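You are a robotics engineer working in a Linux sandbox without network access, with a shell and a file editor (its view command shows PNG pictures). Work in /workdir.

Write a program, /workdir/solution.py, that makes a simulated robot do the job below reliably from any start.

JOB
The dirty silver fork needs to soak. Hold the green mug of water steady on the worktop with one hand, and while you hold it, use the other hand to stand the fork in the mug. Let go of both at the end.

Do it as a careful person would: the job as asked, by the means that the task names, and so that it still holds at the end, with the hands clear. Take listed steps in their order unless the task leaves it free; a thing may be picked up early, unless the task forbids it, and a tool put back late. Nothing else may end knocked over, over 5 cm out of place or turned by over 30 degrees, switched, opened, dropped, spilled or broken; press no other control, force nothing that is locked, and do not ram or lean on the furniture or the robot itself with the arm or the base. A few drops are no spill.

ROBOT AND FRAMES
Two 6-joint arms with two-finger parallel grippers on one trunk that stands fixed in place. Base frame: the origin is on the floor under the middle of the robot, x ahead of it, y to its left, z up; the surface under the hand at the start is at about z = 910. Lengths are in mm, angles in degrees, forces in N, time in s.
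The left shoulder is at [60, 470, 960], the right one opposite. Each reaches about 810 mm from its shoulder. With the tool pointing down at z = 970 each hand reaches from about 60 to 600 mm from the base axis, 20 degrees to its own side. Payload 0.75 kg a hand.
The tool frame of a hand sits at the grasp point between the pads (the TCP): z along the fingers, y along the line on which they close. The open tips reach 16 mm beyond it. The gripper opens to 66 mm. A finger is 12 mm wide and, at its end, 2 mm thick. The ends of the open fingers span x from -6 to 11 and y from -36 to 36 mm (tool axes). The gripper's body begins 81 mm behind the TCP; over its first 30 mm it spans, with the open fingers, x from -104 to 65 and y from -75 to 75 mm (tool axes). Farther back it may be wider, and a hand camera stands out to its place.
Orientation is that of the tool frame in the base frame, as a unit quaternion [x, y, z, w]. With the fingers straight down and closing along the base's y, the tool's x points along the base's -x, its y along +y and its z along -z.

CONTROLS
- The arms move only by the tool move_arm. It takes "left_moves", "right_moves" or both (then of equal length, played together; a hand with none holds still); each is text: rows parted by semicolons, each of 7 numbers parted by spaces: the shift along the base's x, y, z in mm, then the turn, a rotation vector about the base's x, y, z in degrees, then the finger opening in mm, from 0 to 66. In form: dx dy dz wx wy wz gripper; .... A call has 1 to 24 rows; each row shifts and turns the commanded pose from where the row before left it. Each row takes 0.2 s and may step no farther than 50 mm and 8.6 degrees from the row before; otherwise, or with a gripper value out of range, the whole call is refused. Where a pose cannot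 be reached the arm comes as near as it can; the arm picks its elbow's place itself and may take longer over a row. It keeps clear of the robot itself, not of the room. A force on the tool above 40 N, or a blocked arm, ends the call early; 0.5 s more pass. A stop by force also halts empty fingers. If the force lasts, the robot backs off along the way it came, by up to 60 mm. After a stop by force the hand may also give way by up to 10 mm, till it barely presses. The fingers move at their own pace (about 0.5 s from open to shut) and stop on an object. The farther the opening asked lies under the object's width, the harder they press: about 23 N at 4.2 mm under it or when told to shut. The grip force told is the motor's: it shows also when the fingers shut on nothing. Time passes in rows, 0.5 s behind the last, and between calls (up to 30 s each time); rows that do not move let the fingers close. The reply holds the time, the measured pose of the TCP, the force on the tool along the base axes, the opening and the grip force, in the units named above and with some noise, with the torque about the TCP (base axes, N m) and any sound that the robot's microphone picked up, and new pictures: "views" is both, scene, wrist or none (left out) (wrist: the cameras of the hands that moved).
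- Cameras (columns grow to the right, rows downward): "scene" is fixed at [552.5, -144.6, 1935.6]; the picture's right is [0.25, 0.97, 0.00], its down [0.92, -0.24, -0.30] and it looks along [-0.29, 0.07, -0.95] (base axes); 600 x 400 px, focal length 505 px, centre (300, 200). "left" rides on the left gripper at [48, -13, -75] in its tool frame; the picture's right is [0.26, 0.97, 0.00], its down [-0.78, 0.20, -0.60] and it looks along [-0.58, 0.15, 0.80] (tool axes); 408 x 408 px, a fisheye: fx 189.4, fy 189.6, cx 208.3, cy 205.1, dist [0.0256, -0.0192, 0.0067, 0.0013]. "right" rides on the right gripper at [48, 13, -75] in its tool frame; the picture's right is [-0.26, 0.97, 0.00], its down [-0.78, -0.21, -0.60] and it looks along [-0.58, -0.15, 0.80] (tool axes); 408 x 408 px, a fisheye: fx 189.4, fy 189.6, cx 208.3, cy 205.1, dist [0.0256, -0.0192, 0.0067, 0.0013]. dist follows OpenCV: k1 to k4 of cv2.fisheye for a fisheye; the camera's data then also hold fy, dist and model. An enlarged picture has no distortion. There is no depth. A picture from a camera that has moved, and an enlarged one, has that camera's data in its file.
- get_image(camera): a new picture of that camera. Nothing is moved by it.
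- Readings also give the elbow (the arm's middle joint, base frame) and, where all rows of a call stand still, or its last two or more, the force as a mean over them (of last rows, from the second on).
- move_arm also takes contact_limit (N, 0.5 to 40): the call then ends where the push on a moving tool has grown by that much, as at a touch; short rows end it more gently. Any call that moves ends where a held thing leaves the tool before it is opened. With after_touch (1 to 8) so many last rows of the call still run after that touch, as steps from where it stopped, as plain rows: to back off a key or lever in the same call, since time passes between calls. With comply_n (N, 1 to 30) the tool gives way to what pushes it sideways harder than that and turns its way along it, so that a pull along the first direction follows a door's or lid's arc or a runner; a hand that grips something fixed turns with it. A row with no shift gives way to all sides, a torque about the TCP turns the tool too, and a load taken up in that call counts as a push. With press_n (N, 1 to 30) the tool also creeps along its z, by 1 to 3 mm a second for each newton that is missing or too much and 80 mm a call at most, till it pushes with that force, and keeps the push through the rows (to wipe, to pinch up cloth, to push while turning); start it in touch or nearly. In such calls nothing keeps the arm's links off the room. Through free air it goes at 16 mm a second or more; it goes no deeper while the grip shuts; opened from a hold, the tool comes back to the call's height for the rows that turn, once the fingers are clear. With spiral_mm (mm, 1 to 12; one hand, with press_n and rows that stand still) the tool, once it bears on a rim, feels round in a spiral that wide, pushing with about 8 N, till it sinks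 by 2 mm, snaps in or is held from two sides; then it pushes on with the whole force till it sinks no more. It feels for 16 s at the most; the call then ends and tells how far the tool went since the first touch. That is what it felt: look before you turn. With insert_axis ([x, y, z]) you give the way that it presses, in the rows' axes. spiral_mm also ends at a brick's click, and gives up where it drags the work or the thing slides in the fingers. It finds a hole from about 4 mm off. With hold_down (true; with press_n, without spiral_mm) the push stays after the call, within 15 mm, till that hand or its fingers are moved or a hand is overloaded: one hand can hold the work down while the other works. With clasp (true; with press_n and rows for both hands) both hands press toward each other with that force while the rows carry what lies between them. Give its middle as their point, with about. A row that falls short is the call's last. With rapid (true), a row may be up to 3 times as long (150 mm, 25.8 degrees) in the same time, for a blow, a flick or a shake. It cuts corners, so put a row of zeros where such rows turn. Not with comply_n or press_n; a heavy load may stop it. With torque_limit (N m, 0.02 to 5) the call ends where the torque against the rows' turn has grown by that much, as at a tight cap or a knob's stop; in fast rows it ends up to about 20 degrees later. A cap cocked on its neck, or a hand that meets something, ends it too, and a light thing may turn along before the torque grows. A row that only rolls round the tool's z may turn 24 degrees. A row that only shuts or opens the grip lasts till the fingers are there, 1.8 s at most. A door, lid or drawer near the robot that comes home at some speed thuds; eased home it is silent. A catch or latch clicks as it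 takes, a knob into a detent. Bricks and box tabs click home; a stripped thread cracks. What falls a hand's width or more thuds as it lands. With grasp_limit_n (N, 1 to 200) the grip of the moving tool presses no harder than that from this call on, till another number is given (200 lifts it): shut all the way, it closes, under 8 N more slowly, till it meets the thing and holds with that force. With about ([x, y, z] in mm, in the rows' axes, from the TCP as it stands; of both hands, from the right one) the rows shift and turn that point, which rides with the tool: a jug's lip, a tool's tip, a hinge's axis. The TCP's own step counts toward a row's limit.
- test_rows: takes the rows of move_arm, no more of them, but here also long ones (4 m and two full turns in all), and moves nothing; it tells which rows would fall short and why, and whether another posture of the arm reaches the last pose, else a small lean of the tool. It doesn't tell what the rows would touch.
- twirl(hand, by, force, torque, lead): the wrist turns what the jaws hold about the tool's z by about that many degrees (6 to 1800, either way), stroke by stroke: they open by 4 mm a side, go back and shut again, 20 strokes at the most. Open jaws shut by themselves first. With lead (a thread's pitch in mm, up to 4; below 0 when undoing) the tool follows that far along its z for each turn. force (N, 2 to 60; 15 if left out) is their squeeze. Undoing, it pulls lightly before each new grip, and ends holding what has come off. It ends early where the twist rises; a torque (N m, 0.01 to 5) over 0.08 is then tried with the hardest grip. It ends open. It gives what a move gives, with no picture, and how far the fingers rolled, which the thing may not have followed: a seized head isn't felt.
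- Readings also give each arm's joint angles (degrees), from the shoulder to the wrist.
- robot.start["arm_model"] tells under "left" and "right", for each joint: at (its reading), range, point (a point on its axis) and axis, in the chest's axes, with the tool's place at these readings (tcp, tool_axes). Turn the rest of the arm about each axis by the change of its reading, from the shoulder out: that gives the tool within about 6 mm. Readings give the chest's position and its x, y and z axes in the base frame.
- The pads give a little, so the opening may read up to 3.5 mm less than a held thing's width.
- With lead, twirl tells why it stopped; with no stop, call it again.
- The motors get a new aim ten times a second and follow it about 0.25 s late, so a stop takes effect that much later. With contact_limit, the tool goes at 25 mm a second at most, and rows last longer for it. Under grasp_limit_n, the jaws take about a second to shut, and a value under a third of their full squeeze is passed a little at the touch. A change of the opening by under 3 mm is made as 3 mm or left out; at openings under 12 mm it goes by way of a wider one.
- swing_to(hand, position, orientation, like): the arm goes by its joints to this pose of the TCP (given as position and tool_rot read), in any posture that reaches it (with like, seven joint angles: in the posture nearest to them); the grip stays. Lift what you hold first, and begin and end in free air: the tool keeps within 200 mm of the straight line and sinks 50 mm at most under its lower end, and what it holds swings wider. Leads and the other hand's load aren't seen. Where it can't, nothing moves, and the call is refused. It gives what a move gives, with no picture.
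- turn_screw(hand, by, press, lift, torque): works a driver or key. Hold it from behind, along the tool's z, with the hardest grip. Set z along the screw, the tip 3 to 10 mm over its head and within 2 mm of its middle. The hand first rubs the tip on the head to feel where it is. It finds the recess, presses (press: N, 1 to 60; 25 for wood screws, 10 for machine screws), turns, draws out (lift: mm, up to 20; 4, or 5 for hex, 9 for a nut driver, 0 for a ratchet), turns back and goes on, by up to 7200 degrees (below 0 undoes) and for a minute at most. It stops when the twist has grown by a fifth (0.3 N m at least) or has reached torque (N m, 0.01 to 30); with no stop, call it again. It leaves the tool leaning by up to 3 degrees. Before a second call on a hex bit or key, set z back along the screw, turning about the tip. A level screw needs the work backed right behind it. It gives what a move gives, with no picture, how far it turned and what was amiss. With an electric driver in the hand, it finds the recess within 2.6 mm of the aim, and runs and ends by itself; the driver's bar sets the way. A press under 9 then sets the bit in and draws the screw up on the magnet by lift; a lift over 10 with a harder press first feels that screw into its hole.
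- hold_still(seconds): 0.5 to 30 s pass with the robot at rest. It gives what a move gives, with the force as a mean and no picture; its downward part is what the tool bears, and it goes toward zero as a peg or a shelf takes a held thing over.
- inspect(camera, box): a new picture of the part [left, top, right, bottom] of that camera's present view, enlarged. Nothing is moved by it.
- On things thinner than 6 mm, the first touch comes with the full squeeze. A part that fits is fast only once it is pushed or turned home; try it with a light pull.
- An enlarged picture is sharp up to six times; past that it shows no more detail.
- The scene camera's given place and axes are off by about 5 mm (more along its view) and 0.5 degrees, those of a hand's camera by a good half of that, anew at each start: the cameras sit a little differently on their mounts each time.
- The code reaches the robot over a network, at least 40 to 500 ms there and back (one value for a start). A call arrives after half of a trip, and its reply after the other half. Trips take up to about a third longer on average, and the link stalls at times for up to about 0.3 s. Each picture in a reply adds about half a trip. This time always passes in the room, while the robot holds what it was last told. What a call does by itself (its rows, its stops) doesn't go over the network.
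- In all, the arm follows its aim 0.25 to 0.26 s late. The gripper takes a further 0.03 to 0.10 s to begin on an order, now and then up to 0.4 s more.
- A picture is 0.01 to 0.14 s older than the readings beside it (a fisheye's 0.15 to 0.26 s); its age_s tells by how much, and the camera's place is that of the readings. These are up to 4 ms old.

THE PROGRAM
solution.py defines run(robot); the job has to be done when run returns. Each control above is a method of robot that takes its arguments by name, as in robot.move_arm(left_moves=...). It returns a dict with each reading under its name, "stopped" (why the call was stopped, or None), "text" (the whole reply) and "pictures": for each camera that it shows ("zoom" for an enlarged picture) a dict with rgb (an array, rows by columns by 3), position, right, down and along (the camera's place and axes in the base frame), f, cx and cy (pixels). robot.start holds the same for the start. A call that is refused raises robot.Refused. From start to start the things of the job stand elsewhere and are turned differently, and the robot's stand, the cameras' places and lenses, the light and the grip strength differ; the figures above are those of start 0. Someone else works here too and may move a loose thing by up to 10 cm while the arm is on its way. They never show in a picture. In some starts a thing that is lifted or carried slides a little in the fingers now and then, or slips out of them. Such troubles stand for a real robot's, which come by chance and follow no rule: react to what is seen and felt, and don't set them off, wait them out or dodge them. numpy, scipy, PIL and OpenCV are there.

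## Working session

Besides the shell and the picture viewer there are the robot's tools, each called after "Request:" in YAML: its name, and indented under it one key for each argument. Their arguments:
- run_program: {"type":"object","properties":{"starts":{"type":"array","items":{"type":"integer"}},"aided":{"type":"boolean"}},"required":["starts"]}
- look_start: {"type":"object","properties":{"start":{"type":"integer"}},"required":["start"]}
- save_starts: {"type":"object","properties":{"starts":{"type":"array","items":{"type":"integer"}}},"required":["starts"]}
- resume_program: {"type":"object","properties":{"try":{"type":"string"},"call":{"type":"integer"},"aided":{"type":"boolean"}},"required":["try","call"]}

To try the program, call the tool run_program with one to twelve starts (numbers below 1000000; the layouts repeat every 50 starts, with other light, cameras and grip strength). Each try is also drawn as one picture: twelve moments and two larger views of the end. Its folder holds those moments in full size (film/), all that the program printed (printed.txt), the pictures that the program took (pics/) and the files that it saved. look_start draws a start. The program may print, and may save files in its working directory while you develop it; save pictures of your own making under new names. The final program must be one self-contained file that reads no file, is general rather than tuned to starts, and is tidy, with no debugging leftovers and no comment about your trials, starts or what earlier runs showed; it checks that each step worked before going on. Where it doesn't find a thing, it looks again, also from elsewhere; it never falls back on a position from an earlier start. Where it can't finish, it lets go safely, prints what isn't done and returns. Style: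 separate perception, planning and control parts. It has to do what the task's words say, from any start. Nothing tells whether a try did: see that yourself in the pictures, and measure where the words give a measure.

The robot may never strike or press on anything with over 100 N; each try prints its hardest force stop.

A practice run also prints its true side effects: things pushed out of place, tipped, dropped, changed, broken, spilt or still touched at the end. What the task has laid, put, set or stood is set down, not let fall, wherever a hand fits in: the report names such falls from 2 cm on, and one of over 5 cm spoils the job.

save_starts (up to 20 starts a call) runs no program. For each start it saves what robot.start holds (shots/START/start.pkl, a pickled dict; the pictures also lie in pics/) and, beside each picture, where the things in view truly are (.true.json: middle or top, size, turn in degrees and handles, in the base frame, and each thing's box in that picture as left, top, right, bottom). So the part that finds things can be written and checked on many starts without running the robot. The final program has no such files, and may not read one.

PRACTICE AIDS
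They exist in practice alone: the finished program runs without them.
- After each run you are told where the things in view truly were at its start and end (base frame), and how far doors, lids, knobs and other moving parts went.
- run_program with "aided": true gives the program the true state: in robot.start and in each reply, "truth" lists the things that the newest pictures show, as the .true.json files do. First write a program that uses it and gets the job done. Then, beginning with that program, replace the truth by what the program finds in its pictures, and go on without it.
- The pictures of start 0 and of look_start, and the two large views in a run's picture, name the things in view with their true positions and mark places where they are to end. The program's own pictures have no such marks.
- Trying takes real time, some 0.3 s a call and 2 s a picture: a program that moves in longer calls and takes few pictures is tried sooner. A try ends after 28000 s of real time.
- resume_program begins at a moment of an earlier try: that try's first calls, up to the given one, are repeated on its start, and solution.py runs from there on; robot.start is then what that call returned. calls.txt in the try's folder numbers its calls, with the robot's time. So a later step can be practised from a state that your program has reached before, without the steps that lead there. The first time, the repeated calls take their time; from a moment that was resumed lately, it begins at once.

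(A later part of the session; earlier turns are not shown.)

Request:
run_program:
  starts: [1,2,3,10,15,17,26,32]
  aided: true

```text
start 1: the program ran to its end; ended at 275 s after 128 calls; force stops 0; side effects: none; picture: runs/013_start1/film.png
truly, at the start (base frame, mm): dirty mug middle [368.0, 121.0, 957.0], turned -170.0 degrees; dirty fork middle [506.0, -28.0, 921.0], turned -141.0 degrees; mug coffee top [386.0, 124.0, 917.0], turned -170.0 degrees; dirty spoon middle [350.0, -298.0, 919.0], turned -90.0 degrees; dirty mug middle [540.0, 362.0, 963.0], turned -90.0 degrees; dishwasher program dial middle [240.0, 179.0, 777.0], turned to 0.0 degrees (shut 0.0, open 240.0); round trivet middle [538.0, 376.0, 913.0], turned -90.0 degrees
truly, at the end (base frame, mm): dirty mug middle [368.0, 123.0, 957.0], turned -174.0 degrees; dirty fork middle [385.0, 89.0, 1006.0], turned 87.0 degrees; mug coffee top [385.0, 125.0, 917.0], turned -174.0 degrees; sink stopper middle [285.0, 621.0, 918.0], turned -105.0 degrees; dirty spoon middle [350.0, -298.0, 919.0], turned -90.0 degrees; dirty mug middle [540.0, 362.0, 963.0], turned -90.0 degrees; round trivet middle [538.0, 376.0, 913.0], turned -90.0 degrees; cereal bowl middle [585.0, -575.0, 944.0], turned -90.0 degrees; cucumber end middle [601.0, -575.0, 924.0], turned -90.0 degrees; dirty tumbler middle [540.0, -715.0, 956.0], turned -90.0 degrees; dirty dinner plate middle [625.0, -355.0, 922.0], turned -90.0 degrees; top drawer middle [462.0, -462.0, 779.0], slid to 0.0 (shut 0.0, open 475.0)
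truly, parts that move: dishwasher program dial turns from 0 (shut) to 240 (open) degrees: 0 at the start, 0 to 0 on the way, 0 at the end; top drawer slides from 0 (shut) to 475 (open) mm: 0 at the start, 0 to 0 on the way, 0 at the end; disposer button slides from 0 (shut) to 6 (open) mm: -0 at the start, -0 to -0 on the way, -0 at the end
Done: the fork stands in the mug, and both hands are clear.

start 2: the program ran to its end; ended at 229 s after 116 calls; force stops 0; side effects: fork used was dropped, not set down; picture: runs/013_start2/film.png
truly, at the start (base frame, mm): dirty mug middle [582.0, 194.0, 957.0], turned -90.0 degrees; dirty fork middle [455.0, 37.0, 921.0], turned 173.0 degrees; mug coffee top [582.0, 212.0, 917.0], turned -90.0 degrees; dirty spoon middle [400.0, -243.0, 919.0], turned -90.0 degrees; dirty mug middle [590.0, 362.0, 963.0], turned -90.0 degrees; round trivet middle [588.0, 376.0, 913.0], turned -90.0 degrees; dishwasher program dial middle [290.0, 179.0, 777.0], turned to 0.0 degrees (shut 0.0, open 240.0); carrot end middle [623.0, -559.0, 924.0], turned -90.0 degrees; sink stopper middle [335.0, 621.0, 918.0], turned -105.0 degrees; cereal bowl middle [635.0, -575.0, 944.0], turned -90.0 degrees; carrot end middle [621.0, -590.0, 924.0], turned -90.0 degrees; top drawer middle [512.0, -462.0, 779.0], slid to 0.0 (shut 0.0, open 475.0); cucumber end middle [651.0, -575.0, 924.0], turned -90.0 degrees; dirty tumbler middle [590.0, -715.0, 956.0], turned -90.0 degrees
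truly, at the end (base frame, mm): dirty mug middle [567.0, 165.0, 957.0], turned -84.0 degrees; dirty fork middle [633.0, 149.0, 921.0], turned 79.0 degrees; mug coffee top [565.0, 183.0, 917.0], turned -84.0 degrees; sink stopper middle [335.0, 621.0, 918.0], turned -105.0 degrees; dirty mug middle [590.0, 362.0, 963.0], turned -90.0 degrees; dish rack middle [820.0, -10.0, 973.0], turned -90.0 degrees; round trivet middle [588.0, 376.0, 913.0], turned -90.0 degrees; lid middle [935.0, 265.0, 1111.0], turned -78.0 degrees
truly, parts that move: dishwasher program dial turns from 0 (shut) to 240 (open) degrees: 0 at the start, 0 to 0 on the way, 0 at the end; top drawer slides from 0 (shut) to 475 (open) mm: 0 at the start, 0 to 0 on the way, 0 at the end; wall cupboard light button slides from 0 (shut) to 2 (open) mm: -0 at the start, -0 to -0 on the way, -0 at the end; disposer button slides from 0 (shut) to 6 (open) mm: -0 at the start, -0 to -0 on the way, -0 at the end
Done: the fork stands in the mug, and both hands are clear.

start 3: the program ran to its end; ended at 101 s after 48 calls; force stops 0; side effects: none; picture: runs/013_start3/film.png
truly, at the start (base frame, mm): dirty mug middle [514.0, 119.0, 957.0], turned 100.0 degrees; dirty fork middle [317.0, -101.0, 921.0], turned 44.0 degrees; mug coffee top [517.0, 101.0, 917.0], turned 100.0 degrees; sink stopper middle [285.0, 621.0, 918.0], turned -105.0 degrees; dirty spoon middle [350.0, -436.0, 919.0], turned -90.0 degrees
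truly, at the end (base frame, mm): dirty mug middle [515.0, 118.0, 957.0], turned 99.0 degrees; dirty fork middle [505.0, 68.0, 1005.0], turned 71.0 degrees; mug coffee top [518.0, 101.0, 917.0], turned 99.0 degrees; dirty spoon middle [350.0, -436.0, 919.0], turned -90.0 degrees; sink stopper middle [285.0, 621.0, 918.0], turned -105.0 degrees; dirty mug middle [540.0, 362.0, 963.0], turned -90.0 degrees; round trivet middle [538.0, 376.0, 913.0], turned -90.0 degrees; cereal bowl middle [585.0, -575.0, 944.0], turned -90.0 degrees; carrot end middle [571.0, -590.0, 924.0], turned -90.0 degrees; cucumber end middle [601.0, -575.0, 924.0], turned -90.0 degrees; dirty tumbler middle [540.0, -715.0, 956.0], turned -90.0 degrees; dirty dinner plate middle [625.0, -355.0, 922.0], turned -90.0 degrees
truly, parts that move: top drawer slides from 0 (shut) to 475 (open) mm: 0 at the start, 0 to 0 on the way, 0 at the end; disposer button slides from 0 (shut) to 6 (open) mm: -0 at the start, -0 to -0 on the way, -0 at the end
Done: the fork stands in the mug, and both hands are clear.

start 10: the program ran to its end; ended at 136 s after 78 calls; force stops 0; side effects: none; picture: runs/013_start10/film.png
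truly, at the start (base frame, mm): dirty mug middle [509.0, 131.0, 957.0], turned -111.0 degrees; dirty fork middle [489.0, -225.0, 921.0], turned 165.0 degrees; mug coffee top [515.0, 148.0, 917.0], turned -111.0 degrees; sink stopper middle [285.0, 571.0, 918.0], turned -105.0 degrees; dishwasher program dial middle [240.0, 129.0, 777.0], turned to 0.0 degrees (shut 0.0, open 240.0); dirty spoon middle [405.0, -400.0, 919.0], turned -90.0 degrees
truly, at the end (base frame, mm): dirty mug middle [509.0, 131.0, 957.0], turned -111.0 degrees; dirty fork middle [531.0, 127.0, 998.0], turned 128.0 degrees; mug coffee top [515.0, 148.0, 917.0], turned -111.0 degrees; sink stopper middle [285.0, 571.0, 918.0], turned -105.0 degrees; dirty spoon middle [405.0, -400.0, 919.0], turned -90.0 degrees; dirty mug middle [540.0, 312.0, 963.0], turned -90.0 degrees; round trivet middle [538.0, 326.0, 913.0], turned -90.0 degrees; cereal bowl middle [585.0, -625.0, 944.0], turned -90.0 degrees; cucumber end middle [601.0, -625.0, 924.0], turned -90.0 degrees; dirty dinner plate middle [625.0, -405.0, 922.0], turned -90.0 degrees; dirty tumbler middle [540.0, -765.0, 956.0], turned -90.0 degrees
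truly, parts that move: dishwasher program dial turns from 0 (shut) to 240 (open) degrees: 0 at the start, 0 to 0 on the way, 0 at the end; top drawer slides from 0 (shut) to 475 (open) mm: 0 at the start, 0 to 0 on the way, 0 at the end; disposer button slides from 0 (shut) to 6 (open) mm: -0 at the start, -0 to -0 on the way, -0 at the end; wall cupboard light button slides from 0 (shut) to 2 (open) mm: -0 at the start, -0 to -0 on the way, -0 at the end
Done: the fork stands in the mug, and both hands are clear.

start 15: the program ran to its end; ended at 278 s after 151 calls; force stops 0; side effects: none; picture: runs/013_start15/film.png
truly, at the start (base frame, mm): dirty mug middle [580.0, 186.0, 957.0], turned 173.0 degrees; dirty fork middle [505.0, -110.0, 921.0], turned -132.0 degrees; mug coffee top [598.0, 184.0, 917.0], turned 173.0 degrees; dirty spoon middle [400.0, -310.0, 919.0], turned -90.0 degrees; dirty mug middle [590.0, 312.0, 963.0], turned -90.0 degrees; dishwasher program dial middle [290.0, 129.0, 777.0], turned to 0.0 degrees (shut 0.0, open 240.0); round trivet middle [588.0, 326.0, 913.0], turned -90.0 degrees; sink stopper middle [335.0, 571.0, 918.0], turned -105.0 degrees
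truly, at the end (base frame, mm): dirty mug middle [581.0, 184.0, 957.0], turned 175.0 degrees; dirty fork middle [582.0, 159.0, 997.0], turned 63.0 degrees; mug coffee top [599.0, 182.0, 917.0], turned 175.0 degrees; sink stopper middle [335.0, 571.0, 918.0], turned -105.0 degrees; dirty spoon middle [400.0, -310.0, 919.0], turned -90.0 degrees; dirty mug middle [590.0, 312.0, 963.0], turned -90.0 degrees; round trivet middle [588.0, 326.0, 913.0], turned -90.0 degrees; cereal bowl middle [635.0, -625.0, 944.0], turned -90.0 degrees; dirty dinner plate middle [675.0, -405.0, 922.0], turned -90.0 degrees; top drawer middle [512.0, -512.0, 779.0], slid to 0.0 (shut 0.0, open 475.0)
truly, parts that move: dishwasher program dial turns from 0 (shut) to 240 (open) degrees: 0 at the start, 0 to 0 on the way, 0 at the end; top drawer slides from 0 (shut) to 475 (open) mm: 0 at the start, 0 to 0 on the way, 0 at the end; disposer button slides from 0 (shut) to 6 (open) mm: -0 at the start, -0 to -0 on the way, -0 at the end; wall cupboard light button slides from 0 (shut) to 2 (open) mm: -0 at the start, -0 to -0 on the way, -0 at the end
Done: the fork stands in the mug, and both hands are clear.

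start 17: the program ran to its end; ended at 227 s after 153 calls; force stops 0; side effects: none; picture: runs/013_start17/film.png
truly, at the start (base frame, mm): dirty mug middle [605.0, 109.0, 957.0], turned -110.0 degrees; dirty fork middle [481.0, -14.0, 921.0], turned 68.0 degrees; mug coffee top [611.0, 126.0, 917.0], turned -110.0 degrees; dishwasher program dial middle [340.0, 179.0, 777.0], turned to 0.0 degrees (shut 0.0, open 240.0); dirty mug middle [640.0, 362.0, 963.0], turned -90.0 degrees; dirty spoon middle [510.0, -350.0, 919.0], turned -90.0 degrees
truly, at the end (base frame, mm): dirty mug middle [608.0, 109.0, 957.0], turned -116.0 degrees; dirty fork middle [642.0, 40.0, 963.0], turned -32.0 degrees; mug coffee top [616.0, 126.0, 917.0], turned -116.0 degrees; sink stopper middle [385.0, 621.0, 918.0], turned -105.0 degrees; dirty spoon middle [510.0, -350.0, 919.0], turned -90.0 degrees; dirty mug middle [640.0, 362.0, 963.0], turned -90.0 degrees; round trivet middle [638.0, 376.0, 913.0], turned -90.0 degrees; carrot end middle [673.0, -559.0, 924.0], turned -90.0 degrees; cereal bowl middle [685.0, -575.0, 944.0], turned -90.0 degrees; carrot end middle [671.0, -590.0, 924.0], turned -90.0 degrees
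truly, parts that move: dishwasher program dial turns from 0 (shut) to 240 (open) degrees: 0 at the start, 0 to 0 on the way, 0 at the end; dishwasher start button slides from 0 (shut) to 2 (open) mm: -0 at the start, -0 to -0 on the way, -0 at the end; dishwasher power button slides from 0 (shut) to 2 (open) mm: -0 at the start, -0 to -0 on the way, -0 at the end; top drawer slides from 0 (shut) to 475 (open) mm: 0 at the start, 0 to 0 on the way, 0 at the end; disposer button slides from 0 (shut) to 6 (open) mm: -0 at the start, -0 to -0 on the way, -0 at the end; wall cupboard light button slides from 0 (shut) to 2 (open) mm: -0 at the start, -0 to -0 on the way, -0 at the end
Not done: the fork isn't known to stand in the mug, as no grip on the fork lets it be stood in the mug.

start 26: the program ran to its end; ended at 108 s after 50 calls; force stops 0; side effects: none; picture: runs/013_start26/film.png
truly, at the start (base frame, mm): dirty mug middle [344.0, 48.0, 957.0], turned -11.0 degrees; dirty fork middle [323.0, -112.0, 921.0], turned -11.0 degrees; mug coffee top [326.0, 51.0, 917.0], turned -11.0 degrees; dishwasher program dial middle [240.0, 179.0, 777.0], turned to 0.0 degrees (shut 0.0, open 240.0); dirty spoon middle [350.0, -381.0, 919.0], turned -90.0 degrees; dirty mug middle [540.0, 362.0, 963.0], turned -90.0 degrees
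truly, at the end (base frame, mm): dirty mug middle [343.0, 47.0, 957.0], turned -15.0 degrees; dirty fork middle [302.0, 35.0, 997.0], turned 30.0 degrees; mug coffee top [326.0, 52.0, 917.0], turned -15.0 degrees; dirty spoon middle [350.0, -381.0, 919.0], turned -90.0 degrees; sink stopper middle [285.0, 621.0, 918.0], turned -105.0 degrees; dirty mug middle [540.0, 362.0, 963.0], turned -90.0 degrees; round trivet middle [538.0, 376.0, 913.0], turned -90.0 degrees; carrot end middle [573.0, -559.0, 924.0], turned -90.0 degrees; cereal bowl middle [585.0, -575.0, 944.0], turned -90.0 degrees; carrot end middle [571.0, -590.0, 924.0], turned -90.0 degrees; cucumber end middle [601.0, -575.0, 924.0], turned -90.0 degrees; dirty tumbler middle [540.0, -715.0, 956.0], turned -90.0 degrees; dirty dinner plate middle [625.0, -355.0, 922.0], turned -90.0 degrees
truly, parts that move: dishwasher program dial turns from 0 (shut) to 240 (open) degrees: 0 at the start, 0 to 0 on the way, 0 at the end; top drawer slides from 0 (shut) to 475 (open) mm: 0 at the start, 0 to 0 on the way, 0 at the end; disposer button slides from 0 (shut) to 6 (open) mm: -0 at the start, -0 to -0 on the way, -0 at the end
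Done: the fork stands in the mug, and both hands are clear.

start 32: the program ran to its end; ended at 104 s after 58 calls; force stops 0; side effects: none; picture: runs/013_start32/film.png
truly, at the start (base frame, mm): dirty mug middle [443.0, 138.0, 957.0], turned -10.0 degrees; dirty fork middle [367.0, 25.0, 921.0], turned -15.0 degrees; dirty spoon middle [400.0, -282.0, 919.0], turned -90.0 degrees; dirty mug middle [590.0, 312.0, 963.0], turned -90.0 degrees; dishwasher program dial middle [290.0, 129.0, 777.0], turned to 0.0 degrees (shut 0.0, open 240.0); round trivet middle [588.0, 326.0, 913.0], turned -90.0 degrees; carrot end middle [623.0, -609.0, 924.0], turned -90.0 degrees; cereal bowl middle [635.0, -625.0, 944.0], turned -90.0 degrees; carrot end middle [621.0, -640.0, 924.0], turned -90.0 degrees; top drawer middle [512.0, -512.0, 779.0], slid to 0.0 (shut 0.0, open 475.0); cucumber end middle [651.0, -625.0, 924.0], turned -90.0 degrees; dirty dinner plate middle [675.0, -405.0, 922.0], turned -90.0 degrees
truly, at the end (base frame, mm): dirty mug middle [430.0, 128.0, 957.0], turned -13.0 degrees; dirty fork middle [393.0, 111.0, 996.0], turned 49.0 degrees; mug coffee top [412.0, 132.0, 917.0], turned -13.0 degrees; sink stopper middle [335.0, 571.0, 918.0], turned -105.0 degrees; dirty spoon middle [400.0, -282.0, 919.0], turned -90.0 degrees; dirty mug middle [590.0, 312.0, 963.0], turned -90.0 degrees; round trivet middle [588.0, 326.0, 913.0], turned -90.0 degrees; carrot end middle [623.0, -609.0, 924.0], turned -90.0 degrees; cereal bowl middle [635.0, -625.0, 944.0], turned -90.0 degrees; carrot end middle [621.0, -640.0, 924.0], turned -90.0 degrees; cucumber end middle [651.0, -625.0, 924.0], turned -90.0 degrees; dirty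 dinner plate middle [675.0, -405.0, 922.0], turned -90.0 degrees; top drawer middle [512.0, -512.0, 779.0], slid to 0.0 (shut 0.0, open 475.0)
truly, parts that move: dishwasher program dial turns from 0 (shut) to 240 (open) degrees: 0 at the start, 0 to 0 on the way, 0 at the end; top drawer slides from 0 (shut) to 475 (open) mm: 0 at the start, 0 to 0 on the way, 0 at the end; dishwasher start button slides from 0 (shut) to 2 (open) mm: -0 at the start, -0 to -0 on the way, -0 at the end; disposer button slides from 0 (shut) to 6 (open) mm: -0 at the start, -0 to -0 on the way, -0 at the end
Done: the fork stands in the mug, and both hands are clear.
```

```bash
cd /workdir && ls && ls src tools && wc -l src/*.py && cat tools/last.sh && ls -d */013* 2>/dev/null | head -20
```

```text
pics
runs
shots
solution.py
src
start0
tools
view
src:
00_head.py
10_see.py
12_map.py
20_eyes.py
30_kin.py
31_plan.py
40_control.py
50_job.py

tools:
aided1.py
base.py
build.sh
dev.py
devrun.py
exp_slack.py
fits.py
last.sh
lib.py
mont.py
plot.py
rect.py
tab.py
v.py
v2.py
  177 src/00_head.py
  267 src/10_see.py
  105 src/12_map.py
  101 src/20_eyes.py
  114 src/30_kin.py
  325 src/31_plan.py
  116 src/40_control.py
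  278 src/50_job.py
 1483 total
#!/bin/bash
cd /workdir; for d in $(ls -d runs/* | tail -${1:-1}); do echo "== $d"; cut -c1-${2:-220} $d/printed.txt $(ls $d/log.txt 2>/dev/null); done
runs/013_start1
runs/013_start10
runs/013_start15
runs/013_start17
runs/013_start2
runs/013_start26
runs/013_start3
runs/013_start32
```

```bash
cd /workdir && cat src/50_job.py
```

```text
# ======================================================================================
# The job
# ======================================================================================

class Trouble(Exception):
    """A step hasn't worked; the job is taken up again with a fresh look."""


def need(result, trouble):
    if result is None or isinstance(result, (bool, np.bool_)) and not result:
        raise Trouble(trouble)
    return result


def apart(first, second):
    return np.linalg.norm(place(first) - place(second))


class Job:
    PATIENCE, MOST_PICKS = 4, 10
    LOOKOUTS = ((330, 480, 270), (380, 170, 290), (230, 600, 300))
    FORK_WIDTHS, MUG_WIDTHS = (2.0, 16.0), (1.5, 24.0)
    AWKWARD = 7.0
    FORK_GRIP, MUG_GRIP = 200, 12

    def __init__(self, robot):
        self.planner = Planner(robot.start)
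        self.arms = {hand: Arm(robot, self.planner.arms[hand]) for hand in HANDS}
        self.eyes = Eyes(robot, self.arms)
        self.mug = None         # where the mug stands
        self.carrier = None     # the arm that has the fork,
        self.held = None        # the fork's pose in its tool,
        self.taken_at = None    # and that tool's pose when it took the fork
        self.picks, self.mug_slid = 0, False
        self.fork_in_mug = False
        self.ways_out = {}      # for an arm that is close to a thing: its opening and the poses that lead away

    def run(self):
        """Returns None when the job is done, else the last trouble."""
        troubles = []
        while max(map(troubles.count, troubles), default=0) < self.PATIENCE and self.picks < self.MOST_PICKS:
            try:
                if self.fork_in_mug:
                    return self.check_end()
                if self.carrier:
                    self.stand_fork()
                else:
                    self.fetch_fork()
            except (Trouble, self.eyes.robot.Refused) as trouble:
                troubles.append(str(trouble))
                self.get_clear()
        return troubles[-1] if troubles else "no good grip on the fork was found"

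    # ---- Moving about ----

    def check(self, arm, stopped):
        """Raise if the move was stopped, or if it has lost the fork."""
        if arm is self.carrier and arm.width < self.FORK_WIDTHS[0]:
            self.carrier = None
            raise Trouble("the fork slipped out of the fingers")
        need(not stopped, f"the {arm.hand} arm was stopped")

    def go(self, arm, goal, pace=15.0, within=3.5):
        self.check(arm, arm.go(goal, pace, within))

    def travel(self, arm, goal):
        """Take the arm to a far pose, round whatever is known to be in the way."""
        if np.abs(gap(arm.pose, goal)).max() < 12:
            return
        beside = self.arms[other(arm.hand)]
        others = beside.balls(self.held if beside is self.carrier else None)
        if self.fork_in_mug:
            others = np.concatenate([others, leaning_balls(self.mug)])
        path = self.planner.route(arm.hand, arm.q, arm.kinematics.solve(goal)[0], arm.width, self.mug, others,
                                  self.held if arm is self.carrier else None)
        self.check(arm, arm.follow(path))
        if apart(arm.pose, goal) > 8:
            self.go(arm, goal, within=8)

    def park(self, arm, lookout_number=0):
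        if arm is not self.carrier:
            arm.opening = OPEN
        self.travel(arm, lookout(arm.hand, *self.LOOKOUTS[lookout_number]))

    def leave(self, arm):
        """Take an arm away from the thing that it is close to, letting go of all but the carried fork."""
        opening, poses = self.ways_out.pop(arm.hand, (None, ()))
        if opening and arm is not self.carrier:
            arm.grip(opening)
        for pose in poses:
            arm.go(pose, pace=10, within=8, tries=2)

    def get_clear(self):
        for hand in reversed(list(self.ways_out)):
            self.leave(self.arms[hand])

    # ---- Looking round ----

    def survey(self):
        """Find the mug and the fork, with the arms out of the way, and map what else is there."""
        mug = fork = None
        for number in range(len(self.LOOKOUTS)):
            for arm in self.arms.values():
                self.park(arm, number)
            views = {camera: self.eyes.picture(camera) for camera in ("scene",) + HANDS}
            mug = self.eyes.find_mug(views) if mug is None else mug
            fork = None if mug is None else self.eyes.find_fork(views, mug)
            if fork is not None:
                break
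        self.mug = need(mug, "the mug isn't to be seen")
        need(fork, "the fork isn't to be seen")
        robot = np.concatenate([arm.balls() for arm in self.arms.values()])
        self.planner.worktop = Worktop(views.values(), robot, mug, fork)
        return fork

    def find_mug_again(self):
        """Find the mug while the fork is carried."""
        holder = self.arms[other(self.carrier.hand)]
        self.park(holder)
        mug = self.eyes.find_mug({"scene": self.eyes.picture("scene")})
        for number in range(len(self.LOOKOUTS)):
            if mug is None:
                self.park(self.carrier)
                self.park(holder, number)
                mug = self.eyes.find_mug({camera: self.eyes.picture(camera) for camera in ("scene", holder.hand)})
        self.mug = need(mug, "the mug isn't to be seen")

    # ---- The fork ----

    def fetch_fork(self):
        fork = self.survey()
        pick = self.planner.pick(fork, self.mug)
        if not self.mug_slid and (pick is None or pick.cost > self.AWKWARD):
            slide = self.planner.slide(fork, self.mug)
            if slide and (pick is None or slide.cost < pick.cost - 1.5):
                return self.slide_mug(self.arms[slide.hand], slide)
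        need(pick, "no grip on the fork lets it be stood in the mug")
        self.picks += 1
        self.take_fork(self.arms[pick.hand], fork, pick.grip)
        if pick.lay_at is not None:
            self.lay_fork(pick.lay_at @ pick.grip)

    def take_fork(self, arm, fork, grip):
        self.travel(arm, backed_off(fork @ grip))
        fork = need(self.eyes.fork_from_hand(arm.hand, fork, 1.0), "the fork isn't where it was")
        arm.opening = FORK_OPENING
        self.ways_out[arm.hand] = FORK_OPENING, [shift(45 * Z) @ fork @ grip]
        self.go(arm, shift(20 * Z) @ fork @ grip, within=4)
        fork = need(self.eyes.fork_from_hand(arm.hand, fork, 0.5), "the fork isn't where it was")
        tool = fork @ grip
        self.go(arm, shift(9 * Z) @ tool, pace=6, within=4)
        need(arm.touch_down(place(tool)[2] - 22), "the fingers don't find the worktop")
        arm.pinch(self.FORK_GRIP)
        need(self.FORK_WIDTHS[0] < arm.width < self.FORK_WIDTHS[1], "the fingers have missed the fork")
        self.carrier, self.taken_at = arm, arm.pose
        self.held = inverse(shift((place(arm.pose) - place(tool)) @ fork[:3, 0] * X) @ grip)
        self.go(arm, shift(40 * Z) @ arm.pose, pace=8, within=8)
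        del self.ways_out[arm.hand]
        self.held = self.eyes.fork_in_hand(arm.hand, self.held)

    def lay_fork(self, tool):
        arm = self.carrier
        self.travel(arm, shift(45 * Z) @ tool)
        self.ways_out[arm.hand] = FORK_OPENING, [shift(45 * Z) @ tool]
        self.go(arm, shift(22 * Z) @ tool, pace=8, within=5)
        need(arm.touch_down(place(tool)[2] - 25), "the fork doesn't come to rest on the worktop")
        self.carrier = None
        self.leave(arm)

    # ---- The mug ----

    def slide_mug(self, arm, slide):
        self.travel(arm, backed_off(self.mug @ slide.hold))
        self.hold_mug(arm, self.look_at_mug(arm)[0], slide.hold, slide.kind)
        self.mug_slid = True
        goal = shift(slide.offset) @ arm.pose
        self.ways_out[arm.hand] = HOLD_OPENINGS[slide.kind], [backed_off(goal)]
        self.go(arm, goal, pace=4, within=6)
        self.mug = shift(slide.offset) @ self.mug
        self.leave(arm)

    def look_at_mug(self, arm, fork=None):
        seen, view = self.eyes.mug_from_hand(arm.hand, self.mug, fork)
        need(seen is not None and apart(seen, self.mug) < 45, "the mug isn't where it was")
        return seen, view

    def stand_fork(self):
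        carrier, holder = self.carrier, self.arms[other(self.carrier.hand)]
        self.find_mug_again()
        finish = self.planner.finish(carrier.hand, self.held, self.mug, self.planner.holds(holder.hand, self.mug))
        if finish is None:
            self.lay_fork(self.taken_at)
            raise Trouble("the fork can't be stood in the mug with this grip")
        self.travel(carrier, self.carrying(finish, DEPTH + HOVER, place(self.mug)))
        self.held = self.eyes.fork_in_hand(carrier.hand, self.held)
        self.go(carrier, self.carrying(finish, DEPTH + HOVER, place(self.mug)), within=10)

        seen, error = self.approach_mug(holder, finish)
        self.hold_mug(holder, seen, finish.hold, finish.kind)
        self.lower_fork(finish, error)
        self.leave(holder)

    def carrying(self, finish, rise, foot):
        """The carrier's tool pose with the tips so far over the floor of a mug that stands at foot."""
        return shift(foot) @ fork_on_way(finish.final, rise) @ inverse(self.held)

    def approach_mug(self, holder, finish):
        """Bring the holder up to the mug, looking at the tines from two sides on the way.

        Returns the mug as the holder's readings have it, and how far the tines are from
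        where the carrier's readings have them."""
        fork, before = self.carrier.pose @ self.held, backed_off(self.mug @ finish.hold)
        viewpoints = self.planner.viewpoints(holder.hand, self.mug, self.carrier.balls(self.held), before)
        views = []
        for stations in ([*viewpoints[:1], before], [*viewpoints[1:3], before]):
            for station in stations:
                self.travel(holder, station)
                seen, view = self.look_at_mug(holder, fork)
                views.append(view)
            above = self.eyes.mug_from_above(self.mug)
            need(above is None or apart(above, self.mug) < 8, "the mug has been moved")
            found = self.eyes.fork_over_mug(views, fork)
            if found is not None:
                return seen, spot(found, FORK_TIP) - spot(fork, FORK_TIP)
        raise Trouble("the tines aren't to be seen over the mug")

    def hold_mug(self, arm, seen, hold, kind):
        arm.opening = HOLD_OPENINGS[kind]
        self.ways_out[arm.hand] = arm.opening, [backed_off(seen @ hold)]
        self.go(arm, backed_off(seen @ hold, 34))
        near = need(self.eyes.mug_from_hand(arm.hand, seen)[0], "the mug isn't where it was")
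        need(apart(near @ hold, seen @ hold) < 14, "the mug has been moved")
        self.go(arm, near @ hold, pace=8)
        self.check(arm, arm.grip(0, rows=6, grasp_limit_n=self.MUG_GRIP))
        need(self.MUG_WIDTHS[0] < arm.width < self.MUG_WIDTHS[1], "the fingers have missed the mug")
        self.ways_out[arm.hand] = HOLD_OPENINGS[kind], [backed_off(arm.pose)]
        above = self.eyes.mug_from_above(self.mug)
        if above is not None:
            self.mug = above

    def lower_fork(self, finish, error):
        """Lower the fork till its tips rest on the mug's floor, let go, and draw the hand away."""
        arm, foot = self.carrier, place(self.mug) - error
        self.go(arm, self.carrying(finish, DEPTH + 15, foot), pace=8, within=3)
        self.ways_out[arm.hand] = FORK_OPENING, [self.carrying(finish, DEPTH + HOVER, foot)]
        self.fork_in_mug = True
        for rise in (DEPTH / 2, 14):
            self.go(arm, self.carrying(finish, rise, foot), pace=8, within=4)
        arm.touch_down(place(self.carrying(finish, -10, foot))[2])
        self.carrier = None
        away = backed_off(arm.pose, 45)
        self.ways_out[arm.hand] = FORK_OPENING, [away, shift(60 * Z) @ away]
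        self.leave(arm)

    def check_end(self):
        for arm in self.arms.values():
            self.park(arm)
        if any(self.eyes.fork_stands(camera, self.mug) for camera in ("scene",) + HANDS):
            return None
        self.fork_in_mug = False
        raise Trouble("the fork isn't seen to stand in the mug")

    def give_up(self):
        """Put the fork back if it is still in a hand, and take both hands away."""
        for step in (lambda: self.carrier and self.lay_fork(self.taken_at), self.get_clear,
                     *(lambda arm=arm: self.park(arm) for arm in self.arms.values())):
            with contextlib.suppress(Trouble, self.eyes.robot.Refused):
                step()


def run(robot):
    job = Job(robot)
    trouble = job.run()
    if trouble:
        job.give_up()
        print(f"Not done: the fork isn't known to stand in the mug, as {trouble}.")
    else:
        print("Done: the fork stands in the mug, and both hands are clear.")
```

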